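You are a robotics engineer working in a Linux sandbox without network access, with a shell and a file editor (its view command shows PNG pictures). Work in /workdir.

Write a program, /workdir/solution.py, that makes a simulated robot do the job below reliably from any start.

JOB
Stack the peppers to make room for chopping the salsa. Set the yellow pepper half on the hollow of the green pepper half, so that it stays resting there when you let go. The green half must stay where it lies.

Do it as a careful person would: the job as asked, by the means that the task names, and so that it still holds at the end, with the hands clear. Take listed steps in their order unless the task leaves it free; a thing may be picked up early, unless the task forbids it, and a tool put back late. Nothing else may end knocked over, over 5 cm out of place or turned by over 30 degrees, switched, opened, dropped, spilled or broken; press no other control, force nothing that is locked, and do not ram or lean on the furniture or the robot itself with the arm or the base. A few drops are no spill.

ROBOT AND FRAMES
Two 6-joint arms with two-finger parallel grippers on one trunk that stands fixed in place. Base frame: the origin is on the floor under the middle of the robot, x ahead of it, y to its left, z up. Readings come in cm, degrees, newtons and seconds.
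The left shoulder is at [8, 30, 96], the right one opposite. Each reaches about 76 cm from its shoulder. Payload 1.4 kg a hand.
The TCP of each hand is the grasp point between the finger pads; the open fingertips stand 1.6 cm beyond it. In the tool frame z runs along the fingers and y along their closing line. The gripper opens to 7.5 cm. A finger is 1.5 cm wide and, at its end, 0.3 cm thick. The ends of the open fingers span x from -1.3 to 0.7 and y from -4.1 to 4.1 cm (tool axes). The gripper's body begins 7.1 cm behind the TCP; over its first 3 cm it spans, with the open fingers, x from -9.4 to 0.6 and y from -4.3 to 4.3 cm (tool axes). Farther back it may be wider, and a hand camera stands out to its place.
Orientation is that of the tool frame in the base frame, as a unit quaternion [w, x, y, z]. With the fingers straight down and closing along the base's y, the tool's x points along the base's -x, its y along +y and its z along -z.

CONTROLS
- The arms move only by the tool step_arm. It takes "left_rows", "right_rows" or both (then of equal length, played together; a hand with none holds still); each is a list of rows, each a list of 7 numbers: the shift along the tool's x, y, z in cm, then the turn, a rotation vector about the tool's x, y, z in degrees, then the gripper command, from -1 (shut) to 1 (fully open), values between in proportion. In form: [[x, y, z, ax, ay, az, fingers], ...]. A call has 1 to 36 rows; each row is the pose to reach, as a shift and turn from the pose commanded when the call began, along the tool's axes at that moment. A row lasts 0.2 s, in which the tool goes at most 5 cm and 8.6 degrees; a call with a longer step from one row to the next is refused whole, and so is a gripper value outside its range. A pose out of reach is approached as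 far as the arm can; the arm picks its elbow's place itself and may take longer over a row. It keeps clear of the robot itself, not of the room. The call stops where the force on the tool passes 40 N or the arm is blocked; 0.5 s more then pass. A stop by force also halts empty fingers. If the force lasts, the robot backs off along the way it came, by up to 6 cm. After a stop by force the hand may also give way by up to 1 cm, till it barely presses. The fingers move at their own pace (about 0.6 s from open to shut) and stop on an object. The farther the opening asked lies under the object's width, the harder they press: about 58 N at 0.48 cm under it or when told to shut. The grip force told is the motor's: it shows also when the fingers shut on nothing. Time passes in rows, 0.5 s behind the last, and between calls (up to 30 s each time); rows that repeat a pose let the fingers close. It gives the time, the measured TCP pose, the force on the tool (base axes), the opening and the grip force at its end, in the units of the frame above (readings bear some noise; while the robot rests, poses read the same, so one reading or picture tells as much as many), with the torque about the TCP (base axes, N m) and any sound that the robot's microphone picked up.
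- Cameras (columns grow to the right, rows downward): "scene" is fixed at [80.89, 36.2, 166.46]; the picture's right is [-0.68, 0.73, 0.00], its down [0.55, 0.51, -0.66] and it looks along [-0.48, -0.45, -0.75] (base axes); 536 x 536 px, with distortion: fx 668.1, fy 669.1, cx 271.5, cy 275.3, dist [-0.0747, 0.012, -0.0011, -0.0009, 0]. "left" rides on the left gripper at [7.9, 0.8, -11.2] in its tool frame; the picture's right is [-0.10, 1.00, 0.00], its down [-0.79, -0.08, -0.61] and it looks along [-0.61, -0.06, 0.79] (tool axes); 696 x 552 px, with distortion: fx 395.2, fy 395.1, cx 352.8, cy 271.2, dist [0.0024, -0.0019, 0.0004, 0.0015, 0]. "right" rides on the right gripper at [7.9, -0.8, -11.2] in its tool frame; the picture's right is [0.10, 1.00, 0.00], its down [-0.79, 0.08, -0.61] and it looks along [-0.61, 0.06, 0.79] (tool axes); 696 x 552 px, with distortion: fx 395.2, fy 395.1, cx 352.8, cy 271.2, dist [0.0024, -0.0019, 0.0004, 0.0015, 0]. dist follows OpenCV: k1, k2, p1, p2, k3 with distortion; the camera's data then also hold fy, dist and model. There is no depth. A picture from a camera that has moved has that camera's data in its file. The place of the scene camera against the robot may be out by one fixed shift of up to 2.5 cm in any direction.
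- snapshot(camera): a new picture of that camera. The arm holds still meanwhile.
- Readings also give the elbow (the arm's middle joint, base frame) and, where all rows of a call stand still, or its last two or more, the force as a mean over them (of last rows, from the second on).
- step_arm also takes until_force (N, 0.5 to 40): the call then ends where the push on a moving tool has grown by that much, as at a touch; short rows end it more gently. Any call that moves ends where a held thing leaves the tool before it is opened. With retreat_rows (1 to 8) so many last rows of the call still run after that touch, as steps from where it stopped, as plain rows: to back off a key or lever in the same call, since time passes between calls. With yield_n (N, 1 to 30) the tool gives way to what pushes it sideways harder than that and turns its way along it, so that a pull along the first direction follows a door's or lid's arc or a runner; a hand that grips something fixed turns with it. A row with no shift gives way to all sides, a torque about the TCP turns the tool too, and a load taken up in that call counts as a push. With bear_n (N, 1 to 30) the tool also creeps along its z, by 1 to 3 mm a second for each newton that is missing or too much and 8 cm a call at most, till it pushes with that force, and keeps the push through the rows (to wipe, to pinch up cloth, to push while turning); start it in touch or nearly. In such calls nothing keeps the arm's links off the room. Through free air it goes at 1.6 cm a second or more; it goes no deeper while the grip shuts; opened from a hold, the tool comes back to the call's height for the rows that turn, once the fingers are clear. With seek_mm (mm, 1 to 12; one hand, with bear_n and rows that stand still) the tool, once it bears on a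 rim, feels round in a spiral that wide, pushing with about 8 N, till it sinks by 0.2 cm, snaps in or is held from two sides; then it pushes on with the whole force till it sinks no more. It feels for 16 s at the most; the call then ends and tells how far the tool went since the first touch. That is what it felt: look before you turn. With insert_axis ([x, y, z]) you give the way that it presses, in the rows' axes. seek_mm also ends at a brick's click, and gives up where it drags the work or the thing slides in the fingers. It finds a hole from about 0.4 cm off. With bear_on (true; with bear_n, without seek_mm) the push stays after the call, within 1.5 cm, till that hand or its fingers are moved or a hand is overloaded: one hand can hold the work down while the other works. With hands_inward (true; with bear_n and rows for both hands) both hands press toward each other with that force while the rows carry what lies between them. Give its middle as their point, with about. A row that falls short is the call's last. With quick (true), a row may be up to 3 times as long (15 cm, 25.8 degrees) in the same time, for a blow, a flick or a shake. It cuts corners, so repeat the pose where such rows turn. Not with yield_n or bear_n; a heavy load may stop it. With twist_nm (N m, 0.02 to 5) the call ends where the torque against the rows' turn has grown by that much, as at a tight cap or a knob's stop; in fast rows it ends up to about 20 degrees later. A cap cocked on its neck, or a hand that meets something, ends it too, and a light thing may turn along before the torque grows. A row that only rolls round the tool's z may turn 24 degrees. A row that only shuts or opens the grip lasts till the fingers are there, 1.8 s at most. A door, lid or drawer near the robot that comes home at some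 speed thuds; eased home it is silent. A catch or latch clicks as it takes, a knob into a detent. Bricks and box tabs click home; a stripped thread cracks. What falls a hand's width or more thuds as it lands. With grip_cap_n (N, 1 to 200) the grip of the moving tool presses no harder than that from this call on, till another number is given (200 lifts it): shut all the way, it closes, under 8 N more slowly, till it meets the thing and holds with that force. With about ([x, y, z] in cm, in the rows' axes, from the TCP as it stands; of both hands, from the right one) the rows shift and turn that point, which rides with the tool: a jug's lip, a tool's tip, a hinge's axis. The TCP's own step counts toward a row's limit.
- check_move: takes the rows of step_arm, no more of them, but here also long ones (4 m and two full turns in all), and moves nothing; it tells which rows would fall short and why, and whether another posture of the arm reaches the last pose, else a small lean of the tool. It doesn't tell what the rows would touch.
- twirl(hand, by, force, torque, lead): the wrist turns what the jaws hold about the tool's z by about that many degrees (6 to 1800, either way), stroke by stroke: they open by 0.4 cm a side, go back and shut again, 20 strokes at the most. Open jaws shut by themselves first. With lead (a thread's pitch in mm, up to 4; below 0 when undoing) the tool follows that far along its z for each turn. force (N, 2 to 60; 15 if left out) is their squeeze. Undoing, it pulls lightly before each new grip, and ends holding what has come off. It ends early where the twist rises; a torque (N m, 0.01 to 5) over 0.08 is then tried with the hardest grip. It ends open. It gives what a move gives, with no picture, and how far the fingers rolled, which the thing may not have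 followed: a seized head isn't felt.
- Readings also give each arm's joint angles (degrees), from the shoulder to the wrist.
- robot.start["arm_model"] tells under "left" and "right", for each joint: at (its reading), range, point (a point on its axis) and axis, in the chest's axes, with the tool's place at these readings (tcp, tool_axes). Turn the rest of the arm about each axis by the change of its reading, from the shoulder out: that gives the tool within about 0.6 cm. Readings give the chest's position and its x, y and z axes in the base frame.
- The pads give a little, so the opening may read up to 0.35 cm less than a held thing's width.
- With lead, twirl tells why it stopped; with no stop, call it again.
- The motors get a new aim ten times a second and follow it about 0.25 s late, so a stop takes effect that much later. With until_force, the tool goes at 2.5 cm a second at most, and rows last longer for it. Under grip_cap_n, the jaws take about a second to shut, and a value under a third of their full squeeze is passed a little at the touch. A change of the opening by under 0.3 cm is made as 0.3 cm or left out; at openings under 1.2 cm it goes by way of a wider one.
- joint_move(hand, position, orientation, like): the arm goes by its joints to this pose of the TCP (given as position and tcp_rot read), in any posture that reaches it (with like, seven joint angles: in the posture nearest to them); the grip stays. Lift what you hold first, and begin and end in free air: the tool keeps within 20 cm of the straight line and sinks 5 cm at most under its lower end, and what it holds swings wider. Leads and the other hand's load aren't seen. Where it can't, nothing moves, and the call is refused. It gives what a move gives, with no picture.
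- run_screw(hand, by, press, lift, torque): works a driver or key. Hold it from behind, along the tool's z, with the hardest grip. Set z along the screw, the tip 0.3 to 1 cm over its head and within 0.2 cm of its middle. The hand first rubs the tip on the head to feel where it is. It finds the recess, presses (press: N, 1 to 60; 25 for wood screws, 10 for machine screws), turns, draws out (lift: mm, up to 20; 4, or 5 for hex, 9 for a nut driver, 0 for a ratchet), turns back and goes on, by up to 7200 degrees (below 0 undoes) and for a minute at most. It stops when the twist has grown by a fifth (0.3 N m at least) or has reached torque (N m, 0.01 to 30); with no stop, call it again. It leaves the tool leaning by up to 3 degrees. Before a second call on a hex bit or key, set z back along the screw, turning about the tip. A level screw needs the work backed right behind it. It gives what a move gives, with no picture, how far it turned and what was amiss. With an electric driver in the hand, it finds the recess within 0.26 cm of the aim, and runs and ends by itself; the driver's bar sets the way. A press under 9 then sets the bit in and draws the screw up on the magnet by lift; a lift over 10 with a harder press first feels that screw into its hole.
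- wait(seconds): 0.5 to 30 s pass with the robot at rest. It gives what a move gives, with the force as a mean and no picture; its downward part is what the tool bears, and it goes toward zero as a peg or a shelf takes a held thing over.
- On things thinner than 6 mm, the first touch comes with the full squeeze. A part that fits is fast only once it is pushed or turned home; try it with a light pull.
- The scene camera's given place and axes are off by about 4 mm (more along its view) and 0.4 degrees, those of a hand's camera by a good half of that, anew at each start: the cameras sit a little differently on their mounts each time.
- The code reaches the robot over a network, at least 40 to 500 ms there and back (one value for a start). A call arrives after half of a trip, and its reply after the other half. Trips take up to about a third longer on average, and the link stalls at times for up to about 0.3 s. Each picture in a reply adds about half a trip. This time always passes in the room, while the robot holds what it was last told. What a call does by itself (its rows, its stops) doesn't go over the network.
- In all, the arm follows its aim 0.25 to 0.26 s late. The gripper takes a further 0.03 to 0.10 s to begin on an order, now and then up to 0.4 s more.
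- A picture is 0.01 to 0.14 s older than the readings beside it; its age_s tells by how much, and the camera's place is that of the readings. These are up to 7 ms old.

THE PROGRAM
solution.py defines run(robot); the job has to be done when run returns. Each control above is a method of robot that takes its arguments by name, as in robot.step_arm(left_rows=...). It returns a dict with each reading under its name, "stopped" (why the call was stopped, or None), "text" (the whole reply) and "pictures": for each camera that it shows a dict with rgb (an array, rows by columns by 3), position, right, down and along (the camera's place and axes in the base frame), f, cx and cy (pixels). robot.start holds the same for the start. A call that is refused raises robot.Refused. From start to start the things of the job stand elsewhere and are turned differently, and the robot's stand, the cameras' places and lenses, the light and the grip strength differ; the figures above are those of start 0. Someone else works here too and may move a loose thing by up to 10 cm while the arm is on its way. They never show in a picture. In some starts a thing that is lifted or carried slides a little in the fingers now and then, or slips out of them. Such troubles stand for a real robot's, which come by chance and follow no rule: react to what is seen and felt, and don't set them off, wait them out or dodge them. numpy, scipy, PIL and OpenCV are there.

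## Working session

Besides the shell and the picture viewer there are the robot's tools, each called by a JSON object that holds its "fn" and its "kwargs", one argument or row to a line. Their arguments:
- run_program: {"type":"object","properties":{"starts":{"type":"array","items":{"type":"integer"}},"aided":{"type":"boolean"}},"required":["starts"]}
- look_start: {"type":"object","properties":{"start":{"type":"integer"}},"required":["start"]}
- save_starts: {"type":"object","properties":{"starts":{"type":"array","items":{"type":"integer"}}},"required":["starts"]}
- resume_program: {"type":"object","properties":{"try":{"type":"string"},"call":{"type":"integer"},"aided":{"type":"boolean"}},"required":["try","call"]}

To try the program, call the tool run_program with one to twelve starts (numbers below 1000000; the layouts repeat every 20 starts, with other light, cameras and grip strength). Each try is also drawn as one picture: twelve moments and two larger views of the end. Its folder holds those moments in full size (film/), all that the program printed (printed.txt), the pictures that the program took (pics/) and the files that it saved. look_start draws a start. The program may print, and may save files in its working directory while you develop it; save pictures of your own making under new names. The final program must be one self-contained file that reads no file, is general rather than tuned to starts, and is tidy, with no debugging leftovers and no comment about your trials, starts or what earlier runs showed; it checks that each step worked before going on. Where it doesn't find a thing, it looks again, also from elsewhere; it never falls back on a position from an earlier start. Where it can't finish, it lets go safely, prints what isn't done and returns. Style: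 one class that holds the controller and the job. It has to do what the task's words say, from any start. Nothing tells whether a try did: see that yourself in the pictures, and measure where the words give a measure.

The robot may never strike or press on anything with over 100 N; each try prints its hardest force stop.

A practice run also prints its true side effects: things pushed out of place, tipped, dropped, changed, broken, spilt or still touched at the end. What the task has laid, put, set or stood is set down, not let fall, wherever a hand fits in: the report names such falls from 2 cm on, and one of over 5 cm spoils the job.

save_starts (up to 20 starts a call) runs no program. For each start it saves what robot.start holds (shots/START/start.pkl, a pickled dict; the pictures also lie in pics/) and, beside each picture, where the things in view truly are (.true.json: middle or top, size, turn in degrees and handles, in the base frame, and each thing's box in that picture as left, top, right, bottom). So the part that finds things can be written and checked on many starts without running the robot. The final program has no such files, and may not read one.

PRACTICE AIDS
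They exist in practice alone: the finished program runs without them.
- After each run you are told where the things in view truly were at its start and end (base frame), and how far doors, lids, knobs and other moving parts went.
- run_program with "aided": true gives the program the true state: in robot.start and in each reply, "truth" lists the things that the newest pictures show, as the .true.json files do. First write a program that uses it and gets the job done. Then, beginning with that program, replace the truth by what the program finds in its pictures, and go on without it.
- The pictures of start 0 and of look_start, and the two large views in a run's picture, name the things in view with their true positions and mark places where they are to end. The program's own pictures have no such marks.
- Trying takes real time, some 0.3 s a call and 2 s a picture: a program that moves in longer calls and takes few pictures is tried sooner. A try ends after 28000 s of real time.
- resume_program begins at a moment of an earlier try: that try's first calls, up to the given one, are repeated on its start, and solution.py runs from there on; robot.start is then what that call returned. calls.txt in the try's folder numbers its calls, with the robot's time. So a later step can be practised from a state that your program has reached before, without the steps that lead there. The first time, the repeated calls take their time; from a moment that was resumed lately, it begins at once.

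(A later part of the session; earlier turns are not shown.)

View /workdir/dev/s.png

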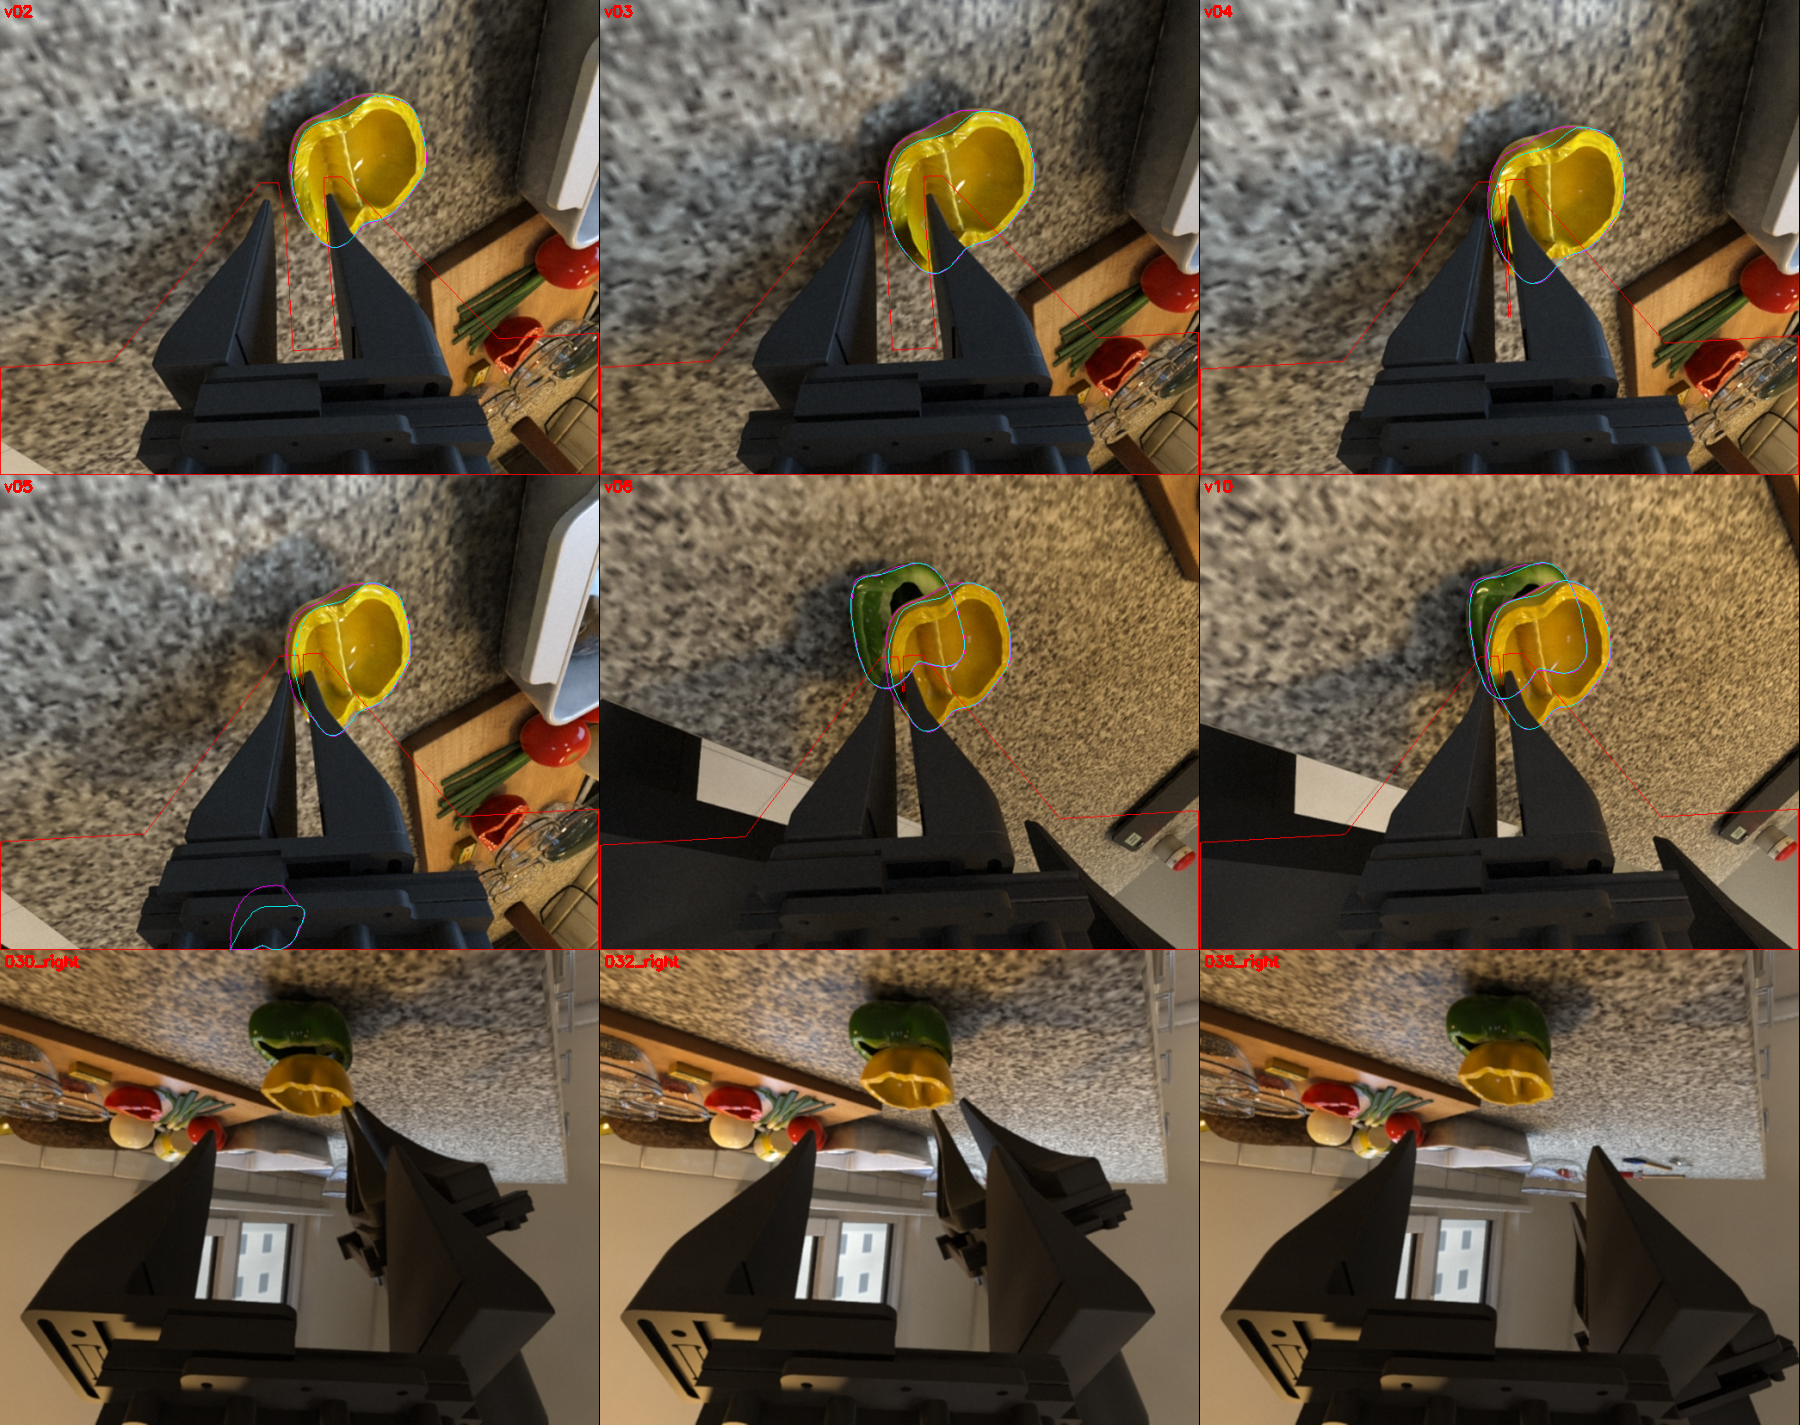

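```bash
cd /workdir; cp solution.py dev/sol_e3.py; printf 'def run(robot):\n    print(robot.start["text"][:300])\n' > solution.py
```

```text
(no output)
```

{"fn": "resume_program", "kwargs": {
  "try": "005_start9",
  "call": 8
}}

```text
start 9: the program ran to its end; ended at 13 s after 0 calls; force stops 0; side effects: none; picture: runs/006_start9/film.png
truly, at the start (base frame, cm): yellow pepper half middle [52.5, 27.4, 91.5], turned -78.0 degrees; green pepper half middle [43.8, 1.3, 91.8], turned -97.0 degrees; kitchen scale tare button middle [45.8, -73.1, 91.9], slid to -0.0 (shut 0.0, open 0.2); kitchen scale middle [54.0, -67.0, 90.9], turned -86.0 degrees; top pan unit pan drawer middle [54.6, -65.4, 77.0], slid to 0.0 (shut 0.0, open 47.5)
truly, at the end (base frame, cm): yellow pepper half middle [52.5, 27.4, 91.5], turned -78.0 degrees; green pepper half middle [43.8, 1.3, 91.8], turned -97.0 degrees; tomato middle [72.2, 12.9, 94.1]; spring onion middle [73.1, 11.7, 92.3], turned -162.0 degrees; spring onion middle [73.5, 9.4, 92.2], turned -159.0 degrees; baking dish middle [79.5, 29.6, 93.1], turned -82.0 degrees; spring onion middle [74.7, 8.0, 92.2], turned -152.0 degrees; red pepper half middle [69.6, 1.5, 93.4], turned -87.0 degrees; kitchen scale tare button middle [45.8, -73.1, 91.9], slid to -0.0 (shut 0.0, open 0.2); stock cube middle [67.9, -4.4, 92.3], turned -90.0 degrees; chopping board middle [74.8, 0.0, 90.9], turned -78.0 degrees; kitchen scale middle [54.0, -67.0, 90.9], turned -86.0 degrees; peeled onion middle [82.3, 6.9, 94.6], turned -90.0 degrees; paprika bowl middle [74.6, -4.3, 93.7], turned -90.0 degrees; pepper bowl middle [68.7, -10.8, 93.7], turned -90.0 degrees; top pan unit pan drawer middle [54.6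, -65.4, 77.0], slid to 0.0 (shut 0.0, open 47.5)
truly, parts that move: kitchen scale tare button slides from 0 (shut) to 2 (open) mm: -0 at the start, -0 to -0 on the way, -0 at the end; top pan unit pan drawer slides from 0 (shut) to 475 (open) mm: 0 at the start, 0 to 0 on the way, 0 at the end
taken
```

{"fn": "resume_program", "kwargs": {
  "try": "005_start9",
  "call": 9
}}

```text
start 9: the program ran to its end; ended at 17 s after 0 calls; force stops 0; side effects: yellow pepper broken; yellow pepper is still touched; picture: runs/007_start9/film.png
truly, at the start (base frame, cm): yellow pepper half middle [52.5, 27.4, 91.5], turned -78.0 degrees; green pepper half middle [43.8, 1.3, 91.8], turned -97.0 degrees; kitchen scale tare button middle [45.8, -73.1, 91.9], slid to -0.0 (shut 0.0, open 0.2); kitchen scale middle [54.0, -67.0, 90.9], turned -86.0 degrees; top pan unit pan drawer middle [54.6, -65.4, 77.0], slid to 0.0 (shut 0.0, open 47.5)
truly, at the end (base frame, cm): yellow pepper half middle [52.6, 27.0, 91.8], turned -85.0 degrees; green pepper half middle [43.8, 1.3, 91.8], turned -97.0 degrees; tomato middle [72.2, 12.9, 94.1]; spring onion middle [73.1, 11.7, 92.3], turned -162.0 degrees; spring onion middle [73.5, 9.4, 92.2], turned -159.0 degrees; baking dish middle [79.5, 29.6, 93.1], turned -82.0 degrees; spring onion middle [74.7, 8.0, 92.2], turned -152.0 degrees; red pepper half middle [69.6, 1.5, 93.4], turned -87.0 degrees; kitchen scale tare button middle [45.8, -73.1, 91.9], slid to -0.0 (shut 0.0, open 0.2); stock cube middle [67.9, -4.4, 92.3], turned -90.0 degrees; chopping board middle [74.8, 0.0, 90.9], turned -78.0 degrees; kitchen scale middle [54.0, -67.0, 90.9], turned -86.0 degrees; peeled onion middle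 [82.3, 6.9, 94.6], turned -90.0 degrees; paprika bowl middle [74.6, -4.3, 93.7], turned -90.0 degrees; pepper bowl middle [68.7, -10.8, 93.7], turned -90.0 degrees; top pan unit pan drawer middle [54.6, -65.4, 77.0], slid to 0.0 (shut 0.0, open 47.5)
truly, parts that move: kitchen scale tare button slides from 0 (shut) to 2 (open) mm: -0 at the start, -0 to -0 on the way, -0 at the end; top pan unit pan drawer slides from 0 (shut) to 475 (open) mm: 0 at the start, 0 to 0 on the way, 0 at the end
time_s: 17.0
left_position: [49.34, 26.87, 93.02]
left_tcp_rot: [0.152, 0.693, 0.685, 0.165]
left_ft_force: [-0.8, 1.1, 0.9]
left_mean force: [-1.15, 0.63, 1.04]
left_moment: [-0.08, 0.02, -0.04]
left_finger_gap: 0.82
left_gripper_force: 8.9
left_joint angles: [12.2, 16.3, 0.0, 103.0, 35.4, 96.1, -7
```

```bash
cd /workdir; cat > solution.py <<'E'
def run(robot):
    def show(r): 
        y=[t for t in robot.snapshot(camera='left')['truth'] if t['name'].startswith('yellow')][0]
        print(r['time_s'],r['left_position'],r['left_finger_gap'],r['left_gripper_force'],r['left_ft_force'],y['centre'],y['yaw'],y['tilt'])
    show(robot.step_arm(left_rows=[[0,0,0,0,0,0,-1]],grip_cap_n=3))
    for i in range(3): show(robot.step_arm(left_rows=[[0,0,0,0,0,0,-1]]*3))
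    for i in range(3): show(robot.step_arm(left_rows=[[0,-.42*k/2,-.9*k/2,0,0,0,-1] for k in (1,2,3)]))
E
```

```text
(no output)
```

{"fn": "resume_program", "kwargs": {
  "try": "005_start9",
  "call": 8,
  "aided": true
}}

```text
start 9: the program ran to its end; ended at 29 s after 14 calls; force stops 0; side effects: yellow pepper broken; yellow pepper is still touched; picture: runs/008_start9/film.png
truly, at the start (base frame, cm): yellow pepper half middle [52.5, 27.4, 91.5], turned -78.0 degrees; green pepper half middle [43.8, 1.3, 91.8], turned -97.0 degrees; kitchen scale tare button middle [45.8, -73.1, 91.9], slid to -0.0 (shut 0.0, open 0.2); kitchen scale middle [54.0, -67.0, 90.9], turned -86.0 degrees; top pan unit pan drawer middle [54.6, -65.4, 77.0], slid to 0.0 (shut 0.0, open 47.5)
truly, at the end (base frame, cm): yellow pepper half middle [49.0, 27.0, 93.6], turned -87.0 degrees; green pepper half middle [43.8, 1.3, 91.8], turned -97.0 degrees; tomato middle [72.2, 12.9, 94.1]; spring onion middle [73.1, 11.7, 92.3], turned -162.0 degrees; spring onion middle [73.5, 9.4, 92.2], turned -159.0 degrees; baking dish middle [79.5, 29.6, 93.1], turned -82.0 degrees; spring onion middle [74.7, 8.0, 92.2], turned -152.0 degrees; red pepper half middle [69.6, 1.5, 93.4], turned -87.0 degrees; kitchen scale tare button middle [45.8, -73.1, 91.9], slid to -0.0 (shut 0.0, open 0.2); stock cube middle [67.9, -4.4, 92.3], turned -90.0 degrees; kitchen scale middle [54.0, -67.0, 90.9], turned -86.0 degrees; chopping board middle [74.8, 0.0, 90.9], turned -78.0 degrees; peeled onion middle [82.3, 6.9, 94.6], turned -90.0 degrees; paprika bowl middle [74.6, -4.3, 93.7], turned -90.0 degrees; pepper bowl middle [68.7, -10.8, 93.7], turned -90.0 degrees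; top pan unit pan drawer middle [54.6, -65.4, 77.0], slid to 0.0 (shut 0.0, open 47.5)
truly, parts that move: kitchen scale tare button slides from 0 (shut) to 2 (open) mm: -0 at the start, -0 to -0 on the way, -0 at the end; top pan unit pan drawer slides from 0 (shut) to 475 (open) mm: 0 at the start, 0 to 0 on the way, 0 at the end
15.4 [49.41, 26.91, 93.03] 0.82 45.2 [-0.7, 2.2, 0.8] [52.6, 27.0, 91.7] -86.0 5
17.5 [49.43, 26.9, 93.02] 0.86 7.1 [-0.7, 0.1, 1.6] [52.6, 27.0, 91.7] -86.0 5
19.6 [49.43, 26.89, 93.02] 0.86 6.3 [0.2, 0.8, 1.3] [52.6, 27.0, 91.7] -86.0 5
21.8 [49.43, 26.89, 93.02] 0.86 6.6 [0.6, 1.6, 1.3] [52.6, 27.0, 91.7] -86.0 5
24.0 [48.33, 26.98, 93.12] 0.86 6.8 [3.7, -0.3, -0.1] [51.5, 27.1, 91.7] -86.0 4
26.1 [47.0, 26.84, 94.06] 0.86 6.8 [5.9, -1.3, -0.6] [50.2, 27.0, 92.6] -87.0 4
28.2 [45.88, 26.89, 95.04] 0.86 6.5 [8.6, -1.3, -0.3] [49.0, 27.0, 93.6] -87.0 4
```

```bash
cd /workdir; cat > solution.py <<'E'
def run(robot):
    def show(t,r): print(t,r['time_s'],r['left_finger_gap'],r['left_gripper_force'])
    G=lambda w:-1+2*w/7.5
    for w in (1.6,1.25,1.1,1.0,.95,.9,.85,.8,.75):
        show(w,robot.step_arm(left_rows=[[0,0,0,0,0,0,G(w)]]))
        show('  ',robot.wait(seconds=.5))
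E
```

```text
(no output)
```

{"fn": "resume_program", "kwargs": {
  "try": "005_start9",
  "call": 8
}}

```text
start 9: the program ran to its end; ended at 45 s after 18 calls; force stops 0; side effects: yellow pepper is still touched; picture: runs/009_start9/film.png
truly, at the start (base frame, cm): yellow pepper half middle [52.5, 27.4, 91.5], turned -78.0 degrees; green pepper half middle [43.8, 1.3, 91.8], turned -97.0 degrees; kitchen scale tare button middle [45.8, -73.1, 91.9], slid to -0.0 (shut 0.0, open 0.2); kitchen scale middle [54.0, -67.0, 90.9], turned -86.0 degrees; top pan unit pan drawer middle [54.6, -65.4, 77.0], slid to 0.0 (shut 0.0, open 47.5)
truly, at the end (base frame, cm): yellow pepper half middle [52.7, 27.0, 91.7], turned -90.0 degrees; green pepper half middle [43.8, 1.3, 91.8], turned -97.0 degrees; tomato middle [72.2, 12.9, 94.1]; spring onion middle [73.1, 11.7, 92.3], turned -162.0 degrees; spring onion middle [73.5, 9.4, 92.2], turned -159.0 degrees; baking dish middle [79.5, 29.6, 93.1], turned -82.0 degrees; spring onion middle [74.7, 8.0, 92.2], turned -152.0 degrees; red pepper half middle [69.6, 1.5, 93.4], turned -87.0 degrees; stock cube middle [67.9, -4.4, 92.3], turned -90.0 degrees; kitchen scale tare button middle [45.8, -73.1, 91.9], slid to -0.0 (shut 0.0, open 0.2); chopping board middle [74.8, 0.0, 90.9], turned -78.0 degrees; peeled onion middle [82.3, 6.9, 94.6], turned -90.0 degrees; kitchen scale middle [54.0, -67.0, 90.9], turned -86.0 degrees; paprika bowl middle [74.6, -4.3, 93.7], turned -90.0 degrees; pepper bowl middle [68.7, -10.8, 93.7], turned -90.0 degrees; top pan unit pan drawer middle [54.6, -65.4, 77.0], slid to 0.0 (shut 0.0, open 47.5)
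truly, parts that move: kitchen scale tare button slides from 0 (shut) to 2 (open) mm: -0 at the start, -0 to -0 on the way, -0 at the end; top pan unit pan drawer slides from 0 (shut) to 475 (open) mm: 0 at the start, 0 to 0 on the way, 0 at the end
1.6 14.6 1.62 0.3
   16.0 1.62 0.8
1.25 17.1 1.22 0.0
   18.6 1.22 0.3
1.1 20.2 1.12 0.9
   21.6 1.12 0.4
1.0 23.5 0.96 0.7
   25.0 0.96 0.3
0.95 30.9 0.96 0.5
   32.3 0.96 0.3
0.9 34.1 0.79 26.6
   35.5 0.99 0.0
0.85 37.1 0.89 4.3
   38.6 0.89 4.9
0.8 40.5 0.86 5.7
   42.0 0.86 6.1
0.75 43.3 0.79 34.4
   44.8 0.76 34.1
```

```bash
cd /workdir; cat > solution.py <<'E'
def run(robot):
    def show(t,r): print(t,r['time_s'],r['left_finger_gap'],r['left_gripper_force'])
    G=lambda w:-1+2*w/7.5
    for cap,w in ((8,.7),(8,.62),(5,.62),(12,.62),(3,.62),(8,.55)):
        show((cap,w),robot.step_arm(left_rows=[[0,0,0,0,0,0,G(w)]],grip_cap_n=cap))
        show('  ',robot.wait(seconds=.5)); show('  ',robot.wait(seconds=.5))
        show('open',robot.step_arm(left_rows=[[0,0,0,0,0,0,G(1.8)]]))
E
```

```text
(no output)
```

{"fn": "resume_program", "kwargs": {
  "try": "005_start9",
  "call": 8
}}

```text
start 9: the program ran to its end; ended at 49 s after 24 calls; force stops 0; side effects: yellow pepper broken; picture: runs/010_start9/film.png
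truly, at the start (base frame, cm): yellow pepper half middle [52.5, 27.4, 91.5], turned -78.0 degrees; green pepper half middle [43.8, 1.3, 91.8], turned -97.0 degrees; kitchen scale tare button middle [45.8, -73.1, 91.9], slid to -0.0 (shut 0.0, open 0.2); kitchen scale middle [54.0, -67.0, 90.9], turned -86.0 degrees; top pan unit pan drawer middle [54.6, -65.4, 77.0], slid to 0.0 (shut 0.0, open 47.5)
truly, at the end (base frame, cm): yellow pepper half middle [52.4, 26.9, 91.6], turned -90.0 degrees; green pepper half middle [43.8, 1.3, 91.8], turned -97.0 degrees; tomato middle [72.2, 12.9, 94.1]; spring onion middle [73.1, 11.7, 92.3], turned -162.0 degrees; spring onion middle [73.5, 9.4, 92.2], turned -159.0 degrees; baking dish middle [79.5, 29.6, 93.1], turned -82.0 degrees; spring onion middle [74.7, 8.0, 92.2], turned -152.0 degrees; red pepper half middle [69.6, 1.5, 93.4], turned -87.0 degrees; kitchen scale tare button middle [45.8, -73.1, 91.9], slid to -0.0 (shut 0.0, open 0.2); stock cube middle [67.9, -4.4, 92.3], turned -90.0 degrees; chopping board middle [74.8, 0.0, 90.9], turned -78.0 degrees; kitchen scale middle [54.0, -67.0, 90.9], turned -86.0 degrees; peeled onion middle [82.3, 6.9, 94.6], turned -90.0 degrees; paprika bowl middle [74.6, -4.3, 93.7], turned -90.0 degrees; pepper bowl middle [68.7, -10.8, 93.7], turned -90.0 degrees; top pan unit pan drawer middle [54.6, -65.4, 77.0], slid to 0.0 (shut 0.0, open 47.5)
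truly, parts that move: kitchen scale tare button slides from 0 (shut) to 2 (open) mm: -0 at the start, -0 to -0 on the way, -0 at the end; top pan unit pan drawer slides from 0 (shut) to 475 (open) mm: 0 at the start, 0 to 0 on the way, 0 at the end
(8, 0.7) 15.4 0.82 45.1
   16.8 0.86 7.9
   18.2 0.86 8.1
open 19.3 1.85 0.1
(8, 0.62) 21.0 0.86 8.3
   22.4 0.86 7.5
   23.9 0.86 7.9
open 25.2 1.85 0.1
(5, 0.62) 26.9 0.79 44.4
   28.3 0.76 42.9
   29.8 0.76 42.4
open 30.9 1.85 0.0
(12, 0.62) 32.4 0.76 26.2
   33.8 0.76 26.4
   35.2 0.76 26.1
open 36.6 1.78 0.0
(3, 0.62) 38.3 0.73 50.3
   39.8 0.82 7.0
   41.2 0.82 7.8
open 42.5 1.82 0.1
(8, 0.55) 44.2 0.82 8.9
   45.7 0.82 9.6
   47.1 0.82 9.4
open 48.4 1.82 0.0
```

```bash
cd /workdir; cat > solution.py <<'E'
def run(robot):
    G=lambda w:-1+2*w/7.5
    for w in (1.1,1.0,.9,.85,.8,.75,.7,.7,.65,.6,.7,.8):
        r=robot.step_arm(left_rows=[[0,0,0,0,0,0,G(w)]]); r2=robot.wait(seconds=1)
        r3=robot.step_arm(left_rows=[[0,0,0,0,0,0,G(w+.6)]])
        print(w,r['time_s'],r['left_finger_gap'],r['left_gripper_force'],'|',r2['left_finger_gap'],r2['left_gripper_force'],'|',r3['left_finger_gap'])
E
```

```text
(no output)
```

{"fn": "resume_program", "kwargs": {
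  "try": "005_start9",
  "call": 8
}}

```text
start 9: the program ran to its end; ended at 73 s after 36 calls; force stops 0; side effects: none; picture: runs/011_start9/film.png
truly, at the start (base frame, cm): yellow pepper half middle [52.5, 27.4, 91.5], turned -78.0 degrees; green pepper half middle [43.8, 1.3, 91.8], turned -97.0 degrees; kitchen scale tare button middle [45.8, -73.1, 91.9], slid to -0.0 (shut 0.0, open 0.2); kitchen scale middle [54.0, -67.0, 90.9], turned -86.0 degrees; top pan unit pan drawer middle [54.6, -65.4, 77.0], slid to 0.0 (shut 0.0, open 47.5)
truly, at the end (base frame, cm): yellow pepper half middle [52.5, 26.8, 91.6], turned -91.0 degrees; green pepper half middle [43.8, 1.3, 91.8], turned -97.0 degrees; tomato middle [72.2, 12.9, 94.1]; spring onion middle [73.1, 11.7, 92.3], turned -162.0 degrees; spring onion middle [73.5, 9.4, 92.2], turned -159.0 degrees; baking dish middle [79.5, 29.6, 93.1], turned -82.0 degrees; spring onion middle [74.7, 8.0, 92.2], turned -152.0 degrees; red pepper half middle [69.6, 1.5, 93.4], turned -87.0 degrees; stock cube middle [67.9, -4.4, 92.3], turned -90.0 degrees; kitchen scale tare button middle [45.8, -73.1, 91.9], slid to -0.0 (shut 0.0, open 0.2); chopping board middle [74.8, 0.0, 90.9], turned -78.0 degrees; peeled onion middle [82.3, 6.9, 94.6], turned -90.0 degrees; kitchen scale middle [54.0, -67.0, 90.9], turned -86.0 degrees; paprika bowl middle [74.6, -4.3, 93.7], turned -90.0 degrees; pepper bowl middle [68.7, -10.8, 93.7], turned -90.0 degrees; top pan unit pan drawer middle [54.6, -65.4, 77.0], slid to 0.0 (shut 0.0, open 47.5)
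truly, parts that move: kitchen scale tare button slides from 0 (shut) to 2 (open) mm: -0 at the start, -0 to -0 on the way, -0 at the end; top pan unit pan drawer slides from 0 (shut) to 475 (open) mm: 0 at the start, 0 to 0 on the way, 0 at the end
1.1 14.6 1.12 0.1 | 1.12 0.4 | 1.72
1.0 23.6 1.02 0.1 | 1.02 0.4 | 1.62
0.9 28.1 0.96 6.0 | 0.96 5.3 | 1.45
0.85 32.9 0.89 26.2 | 0.86 25.5 | 1.49
0.8 37.1 0.92 10.4 | 0.92 10.0 | 1.42
0.75 41.7 0.86 32.6 | 0.86 32.3 | 1.35
0.7 46.1 0.86 29.9 | 0.86 29.6 | 1.25
0.7 50.6 0.86 28.9 | 0.86 29.5 | 1.25
0.65 55.2 0.86 29.7 | 0.86 29.1 | 1.25
0.6 59.7 0.82 32.3 | 0.82 31.8 | 1.25
0.7 64.6 0.86 30.0 | 0.86 30.6 | 1.35
0.8 69.0 0.86 27.4 | 0.86 27.1 | 1.35
```

```bash
cd /workdir && ls -la . dev runs && cat dev/base.py && cat solution.py | tail -40
```

```text
.:
total 32
drwxr-xr-x  7 agent agent 4096 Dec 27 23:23 .
drwxr-xr-x 22 root  root  4096 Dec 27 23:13 ..
drwxr-xr-x  2 agent agent 4096 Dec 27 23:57 dev
drwxr-xr-x  2 agent agent 4096 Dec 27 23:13 pics
drwxr-xr-x 12 agent agent 4096 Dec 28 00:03 runs
drwxr-xr-x 22 agent agent 4096 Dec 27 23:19 shots
-rw-r--r--  1 agent agent  394 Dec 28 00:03 solution.py
drwxr-xr-x  3 agent agent 4096 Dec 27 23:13 start0

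dev:
total 86492
drwxr-xr-x 2 agent agent     4096 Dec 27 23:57 .
drwxr-xr-x 7 agent agent     4096 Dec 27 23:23 ..
-rw-r--r-- 1 agent agent     4249 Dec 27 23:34 base.py
-rw-r--r-- 1 agent agent      447 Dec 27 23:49 bg.txt
-rw-r--r-- 1 agent agent     3224 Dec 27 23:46 build.py
-rw-r--r-- 1 agent agent      447 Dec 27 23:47 by.txt
-rw-r--r-- 1 agent agent  1834379 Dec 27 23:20 c_green.png
-rw-r--r-- 1 agent agent  1797012 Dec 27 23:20 c_yellow.png
-rw-r--r-- 1 agent agent      821 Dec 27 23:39 col.py
-rw-r--r-- 1 agent agent      719 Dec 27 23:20 crop.py
-rw-r--r-- 1 agent agent      915 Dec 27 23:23 e1.py
-rw-r--r-- 1 agent agent     1255 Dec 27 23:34 e2.py
-rw-r--r-- 1 agent agent     5626 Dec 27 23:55 e3.py
-rw-r--r-- 1 agent agent  1615762 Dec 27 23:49 f_green.png
-rw-r--r-- 1 agent agent  1574766 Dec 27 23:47 f_yellow.png
-rw-r--r-- 1 agent agent     1042 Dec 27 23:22 kin.py
-rw-r--r-- 1 agent agent  3944127 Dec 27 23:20 m0.png
-rw-r--r-- 1 agent agent  3854299 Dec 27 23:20 m1.png
-rw-r--r-- 1 agent agent      727 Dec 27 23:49 model_green.pkl
-rw-r--r-- 1 agent agent      727 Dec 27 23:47 model_yellow.pkl
-rw-r--r-- 1 agent agent      677 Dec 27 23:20 mont.py
-rw-r--r-- 1 agent agent  1256075 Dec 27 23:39 o.png
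-rw-r--r-- 1 agent agent      966 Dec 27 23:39 ortho.py
-rw-r--r-- 1 agent agent   511164 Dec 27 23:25 r.png
-rw-r--r-- 1 agent agent     2553 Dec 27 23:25 reg.py
-rw-r--r-- 1 agent agent  4204148 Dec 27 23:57 s.png
-rw-r--r-- 1 agent agent     1092 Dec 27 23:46 seg.py
-rw-r--r-- 1 agent agent      645 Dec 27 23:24 sheet.py
-rw-r--r-- 1 agent agent    16092 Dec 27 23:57 sol_e3.py
-rw-r--r-- 1 agent agent      782 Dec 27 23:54 t_scene.py
-rw-r--r-- 1 agent agent  3316307 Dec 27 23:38 v_green.png
-rw-r--r-- 1 agent agent  2840677 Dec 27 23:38 v_yellow.png
-rw-r--r-- 1 agent agent     2129 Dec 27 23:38 views.py
-rw-r--r-- 1 agent agent 61683857 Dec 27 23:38 views8.pkl
-rw-r--r-- 1 agent agent     6177 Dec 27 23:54 vis.py

runs:
total 48
drwxr-xr-x 12 agent agent 4096 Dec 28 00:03 .
drwxr-xr-x  7 agent agent 4096 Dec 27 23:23 ..
drwxr-xr-x  4 agent agent 4096 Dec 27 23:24 002_start0
drwxr-xr-x  4 agent agent 4096 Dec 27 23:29 003_start8
drwxr-xr-x  4 agent agent 4096 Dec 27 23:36 004_start8
drwxr-xr-x  4 agent agent 4096 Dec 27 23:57 005_start9
drwxr-xr-x  4 agent agent 4096 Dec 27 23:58 006_start9
drwxr-xr-x  3 agent agent 4096 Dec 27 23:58 007_start9
drwxr-xr-x  4 agent agent 4096 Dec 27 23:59 008_start9
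drwxr-xr-x  4 agent agent 4096 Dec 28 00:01 009_start9
drwxr-xr-x  4 agent agent 4096 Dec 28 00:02 010_start9
drwxr-xr-x  4 agent agent 4096 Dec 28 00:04 011_start9
import numpy as np, pickle
from scipy.spatial.transform import Rotation as Rot
np.set_printoptions(precision=2,suppress=True)
UP=np.array([0,0,1.])
def unit(v): v=np.array(v,float); return v/np.linalg.norm(v)
def tool(az,tilt,roll):
    """fingers lean by tilt towards azimuth az; roll about z"""
    R0=np.diag([-1.,1,-1])
    return Rot.from_euler('z',az,degrees=True).as_matrix()@Rot.from_euler('y',-tilt,degrees=True).as_matrix()@R0@Rot.from_euler('z',roll,degrees=True).as_matrix()
def ik(hand,p,R):
    s=np.array([6,30. if hand=='left' else -30.,96])
    W=p-16.64*R[:,2]-4.4*R[:,0]-s
    e=unit([W[0],W[1],0]); n=np.cross(UP,e); z=R[:,2]
    q6=np.degrees(np.arcsin(z@n)); a=unit(z-(z@n)*n)
    J=W-7.39*a; r=J@e-2; h=J[2]; d=np.hypot(r,h)
    c=(d*d-26.4**2-25.23**2)/(2*26.4*25.23)
    if c>1: return None,d
    el=np.arccos(c); q2=np.arctan2(r,h)-np.arctan2(25.23*np.sin(el),26.4+25.23*np.cos(el))
    q2=np.degrees(q2); q4=np.degrees(el)+13.76
    pitch=np.degrees(np.arctan2(a@e,a[2]))%360
    x0=np.cross(n,a); y0=np.cross(z,x0)
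    q7=np.degrees(np.arctan2(R[:,0]@y0,R[:,0]@x0))
    return np.array([np.degrees(np.arctan2(e[1],e[0])),q2,q4,pitch-q2-q4,q6,q7]),d
class Dev:
    def __init__(s,robot):
        s.r=robot; s.last=dict(robot.start); s.g={'left':1,'right':1}; s.log=[]
        s.cmd={h:s.pose(h) for h in s.g}
    def pose(s,h):
        q=s.last[h+'_tcp_rot']
        return np.array(s.last[h+'_position'],float),Rot.from_quat([q[1],q[2],q[3],q[0]]).as_matrix()
    def take(s,rep,tag=''):
        s.last.update(rep); s.log.append((tag,rep)); return rep
    def move(s,h,p,R=None,g=None,v=3.,w=7.,hold=0,tag='',**kw):
        p0,R0=s.cmd[h]; p=np.array(p,float)
        if R is None: R=R0
        if g is not None: s.g[h]=g
        d=R0.T@(p-p0); rv=np.degrees(Rot.from_matrix(R0.T@R).as_rotvec())
        n=int(min(36-hold,max(1,np.ceil(max(np.linalg.norm(d)/v,np.linalg.norm(rv)/w)))))
        rows=[[*map(float,d*k/n),*map(float,rv*k/n),float(s.g[h])] for k in list(range(1,n+1))+[n]*hold]
        rep=s.take(s.r.step_arm(**{h+'_rows':rows},**kw),tag)
        s.cmd[h]=(p,R); pm,Rm=s.pose(h)
        print(tag,h,'t',rep['time_s'],'to',p,'err',pm-p,np.degrees(Rot.from_matrix(Rm@R.T).as_rotvec()),'F',rep[h+'_ft_force'],'gap',rep[h+'_finger_gap'],rep[h+'_gripper_force'],'q',rep[h+'_joint angles'],rep['stopped'],list(rep.get('pictures',{})))
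        return rep
    def snap(s,c,tag=''):
        return s.take(s.r.snapshot(camera=c),tag)
    def truth(s,name):
        for t in s.last.get('truth',[]):
            if t['name'].startswith(name): return t
    def save(s):
        pickle.dump((s.r.start,s.log),open('log.pkl','wb'))
def fk(hand,q):
    s=np.array([6,30. if hand=='left' else -30.,96]); q=np.radians(q)
    e=np.array([np.cos(q[0]),np.sin(q[0]),0]); n=np.cross(UP,e)
    dirv=lambda a: np.sin(a)*e+np.cos(a)*UP
    a=dirv(q[1]+q[2]+q[3]); z=np.cos(q[4])*a+np.sin(q[4])*n
    x0=np.cross(n,a); x=np.cos(q[5])*x0+np.sin(q[5])*np.cross(z,x0)
    p=s+2*e+26.4*dirv(q[1])+25.23*dirv(q[1]+q[2]-np.radians(13.76))+7.39*a+16.64*z+4.4*x
    return p,np.c_[x,np.cross(z,x),z]
def play(s,h,poses,tag='',**kw):
    while poses:
        p0,R0=s.cmd[h]; part,poses=poses[:24],poses[24:]
        rows=[[*map(float,R0.T@(p-p0)),*map(float,Rot.from_matrix(R0.T@R).as_rotvec(degrees=True)),float(s.g[h])] for p,R in part]
        rep=s.take(s.r.step_arm(**{h+'_rows':rows},**kw),tag); p,R=part[-1]
        s.cmd[h]=(p,R); pm,Rm=s.pose(h)
        print(tag,h,'t',rep['time_s'],'err',pm-p,Rot.from_matrix(Rm@R.T).as_rotvec(degrees=True),rep['stopped'])
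        if 'out of reach' in rep['text'] or rep['stopped']:
            s.cmd[h]=(pm,Rm); print('SHORT',[v for k,v in rep.items() if 'out of reach' in k]); return False
    return True
def swing(s,h,p,R,lift=0,tag=''):
    p0,R0=s.cmd[h]; q0=ik(h,p0,R0)[0]; q1=ik(h,p,R)[0]
    for n in range(2,200):
        ps=[]
        for u in np.linspace(0,1,n+1):
            pp,RR=fk(h,q0+(q1-q0)*u); pp[2]=max(pp[2],p0[2]+(p[2]-p0[2])*u+lift*np.sin(np.pi*u)); ps.append((pp,RR))
        if all(np.linalg.norm(a[0]-b[0])<3.5 and Rot.from_matrix(a[1].T@b[1]).magnitude()<np.radians(6.5) for a,b in zip(ps,ps[1:])): break
    return play(s,h,ps[1:],tag)
Dev.play=play; Dev.swing=swing
def run(robot):
    G=lambda w:-1+2*w/7.5
    for w in (1.1,1.0,.9,.85,.8,.75,.7,.7,.65,.6,.7,.8):
        r=robot.step_arm(left_rows=[[0,0,0,0,0,0,G(w)]]); r2=robot.wait(seconds=1)
        r3=robot.step_arm(left_rows=[[0,0,0,0,0,0,G(w+.6)]])
        print(w,r['time_s'],r['left_finger_gap'],r['left_gripper_force'],'|',r2['left_finger_gap'],r2['left_gripper_force'],'|',r3['left_finger_gap'])
```

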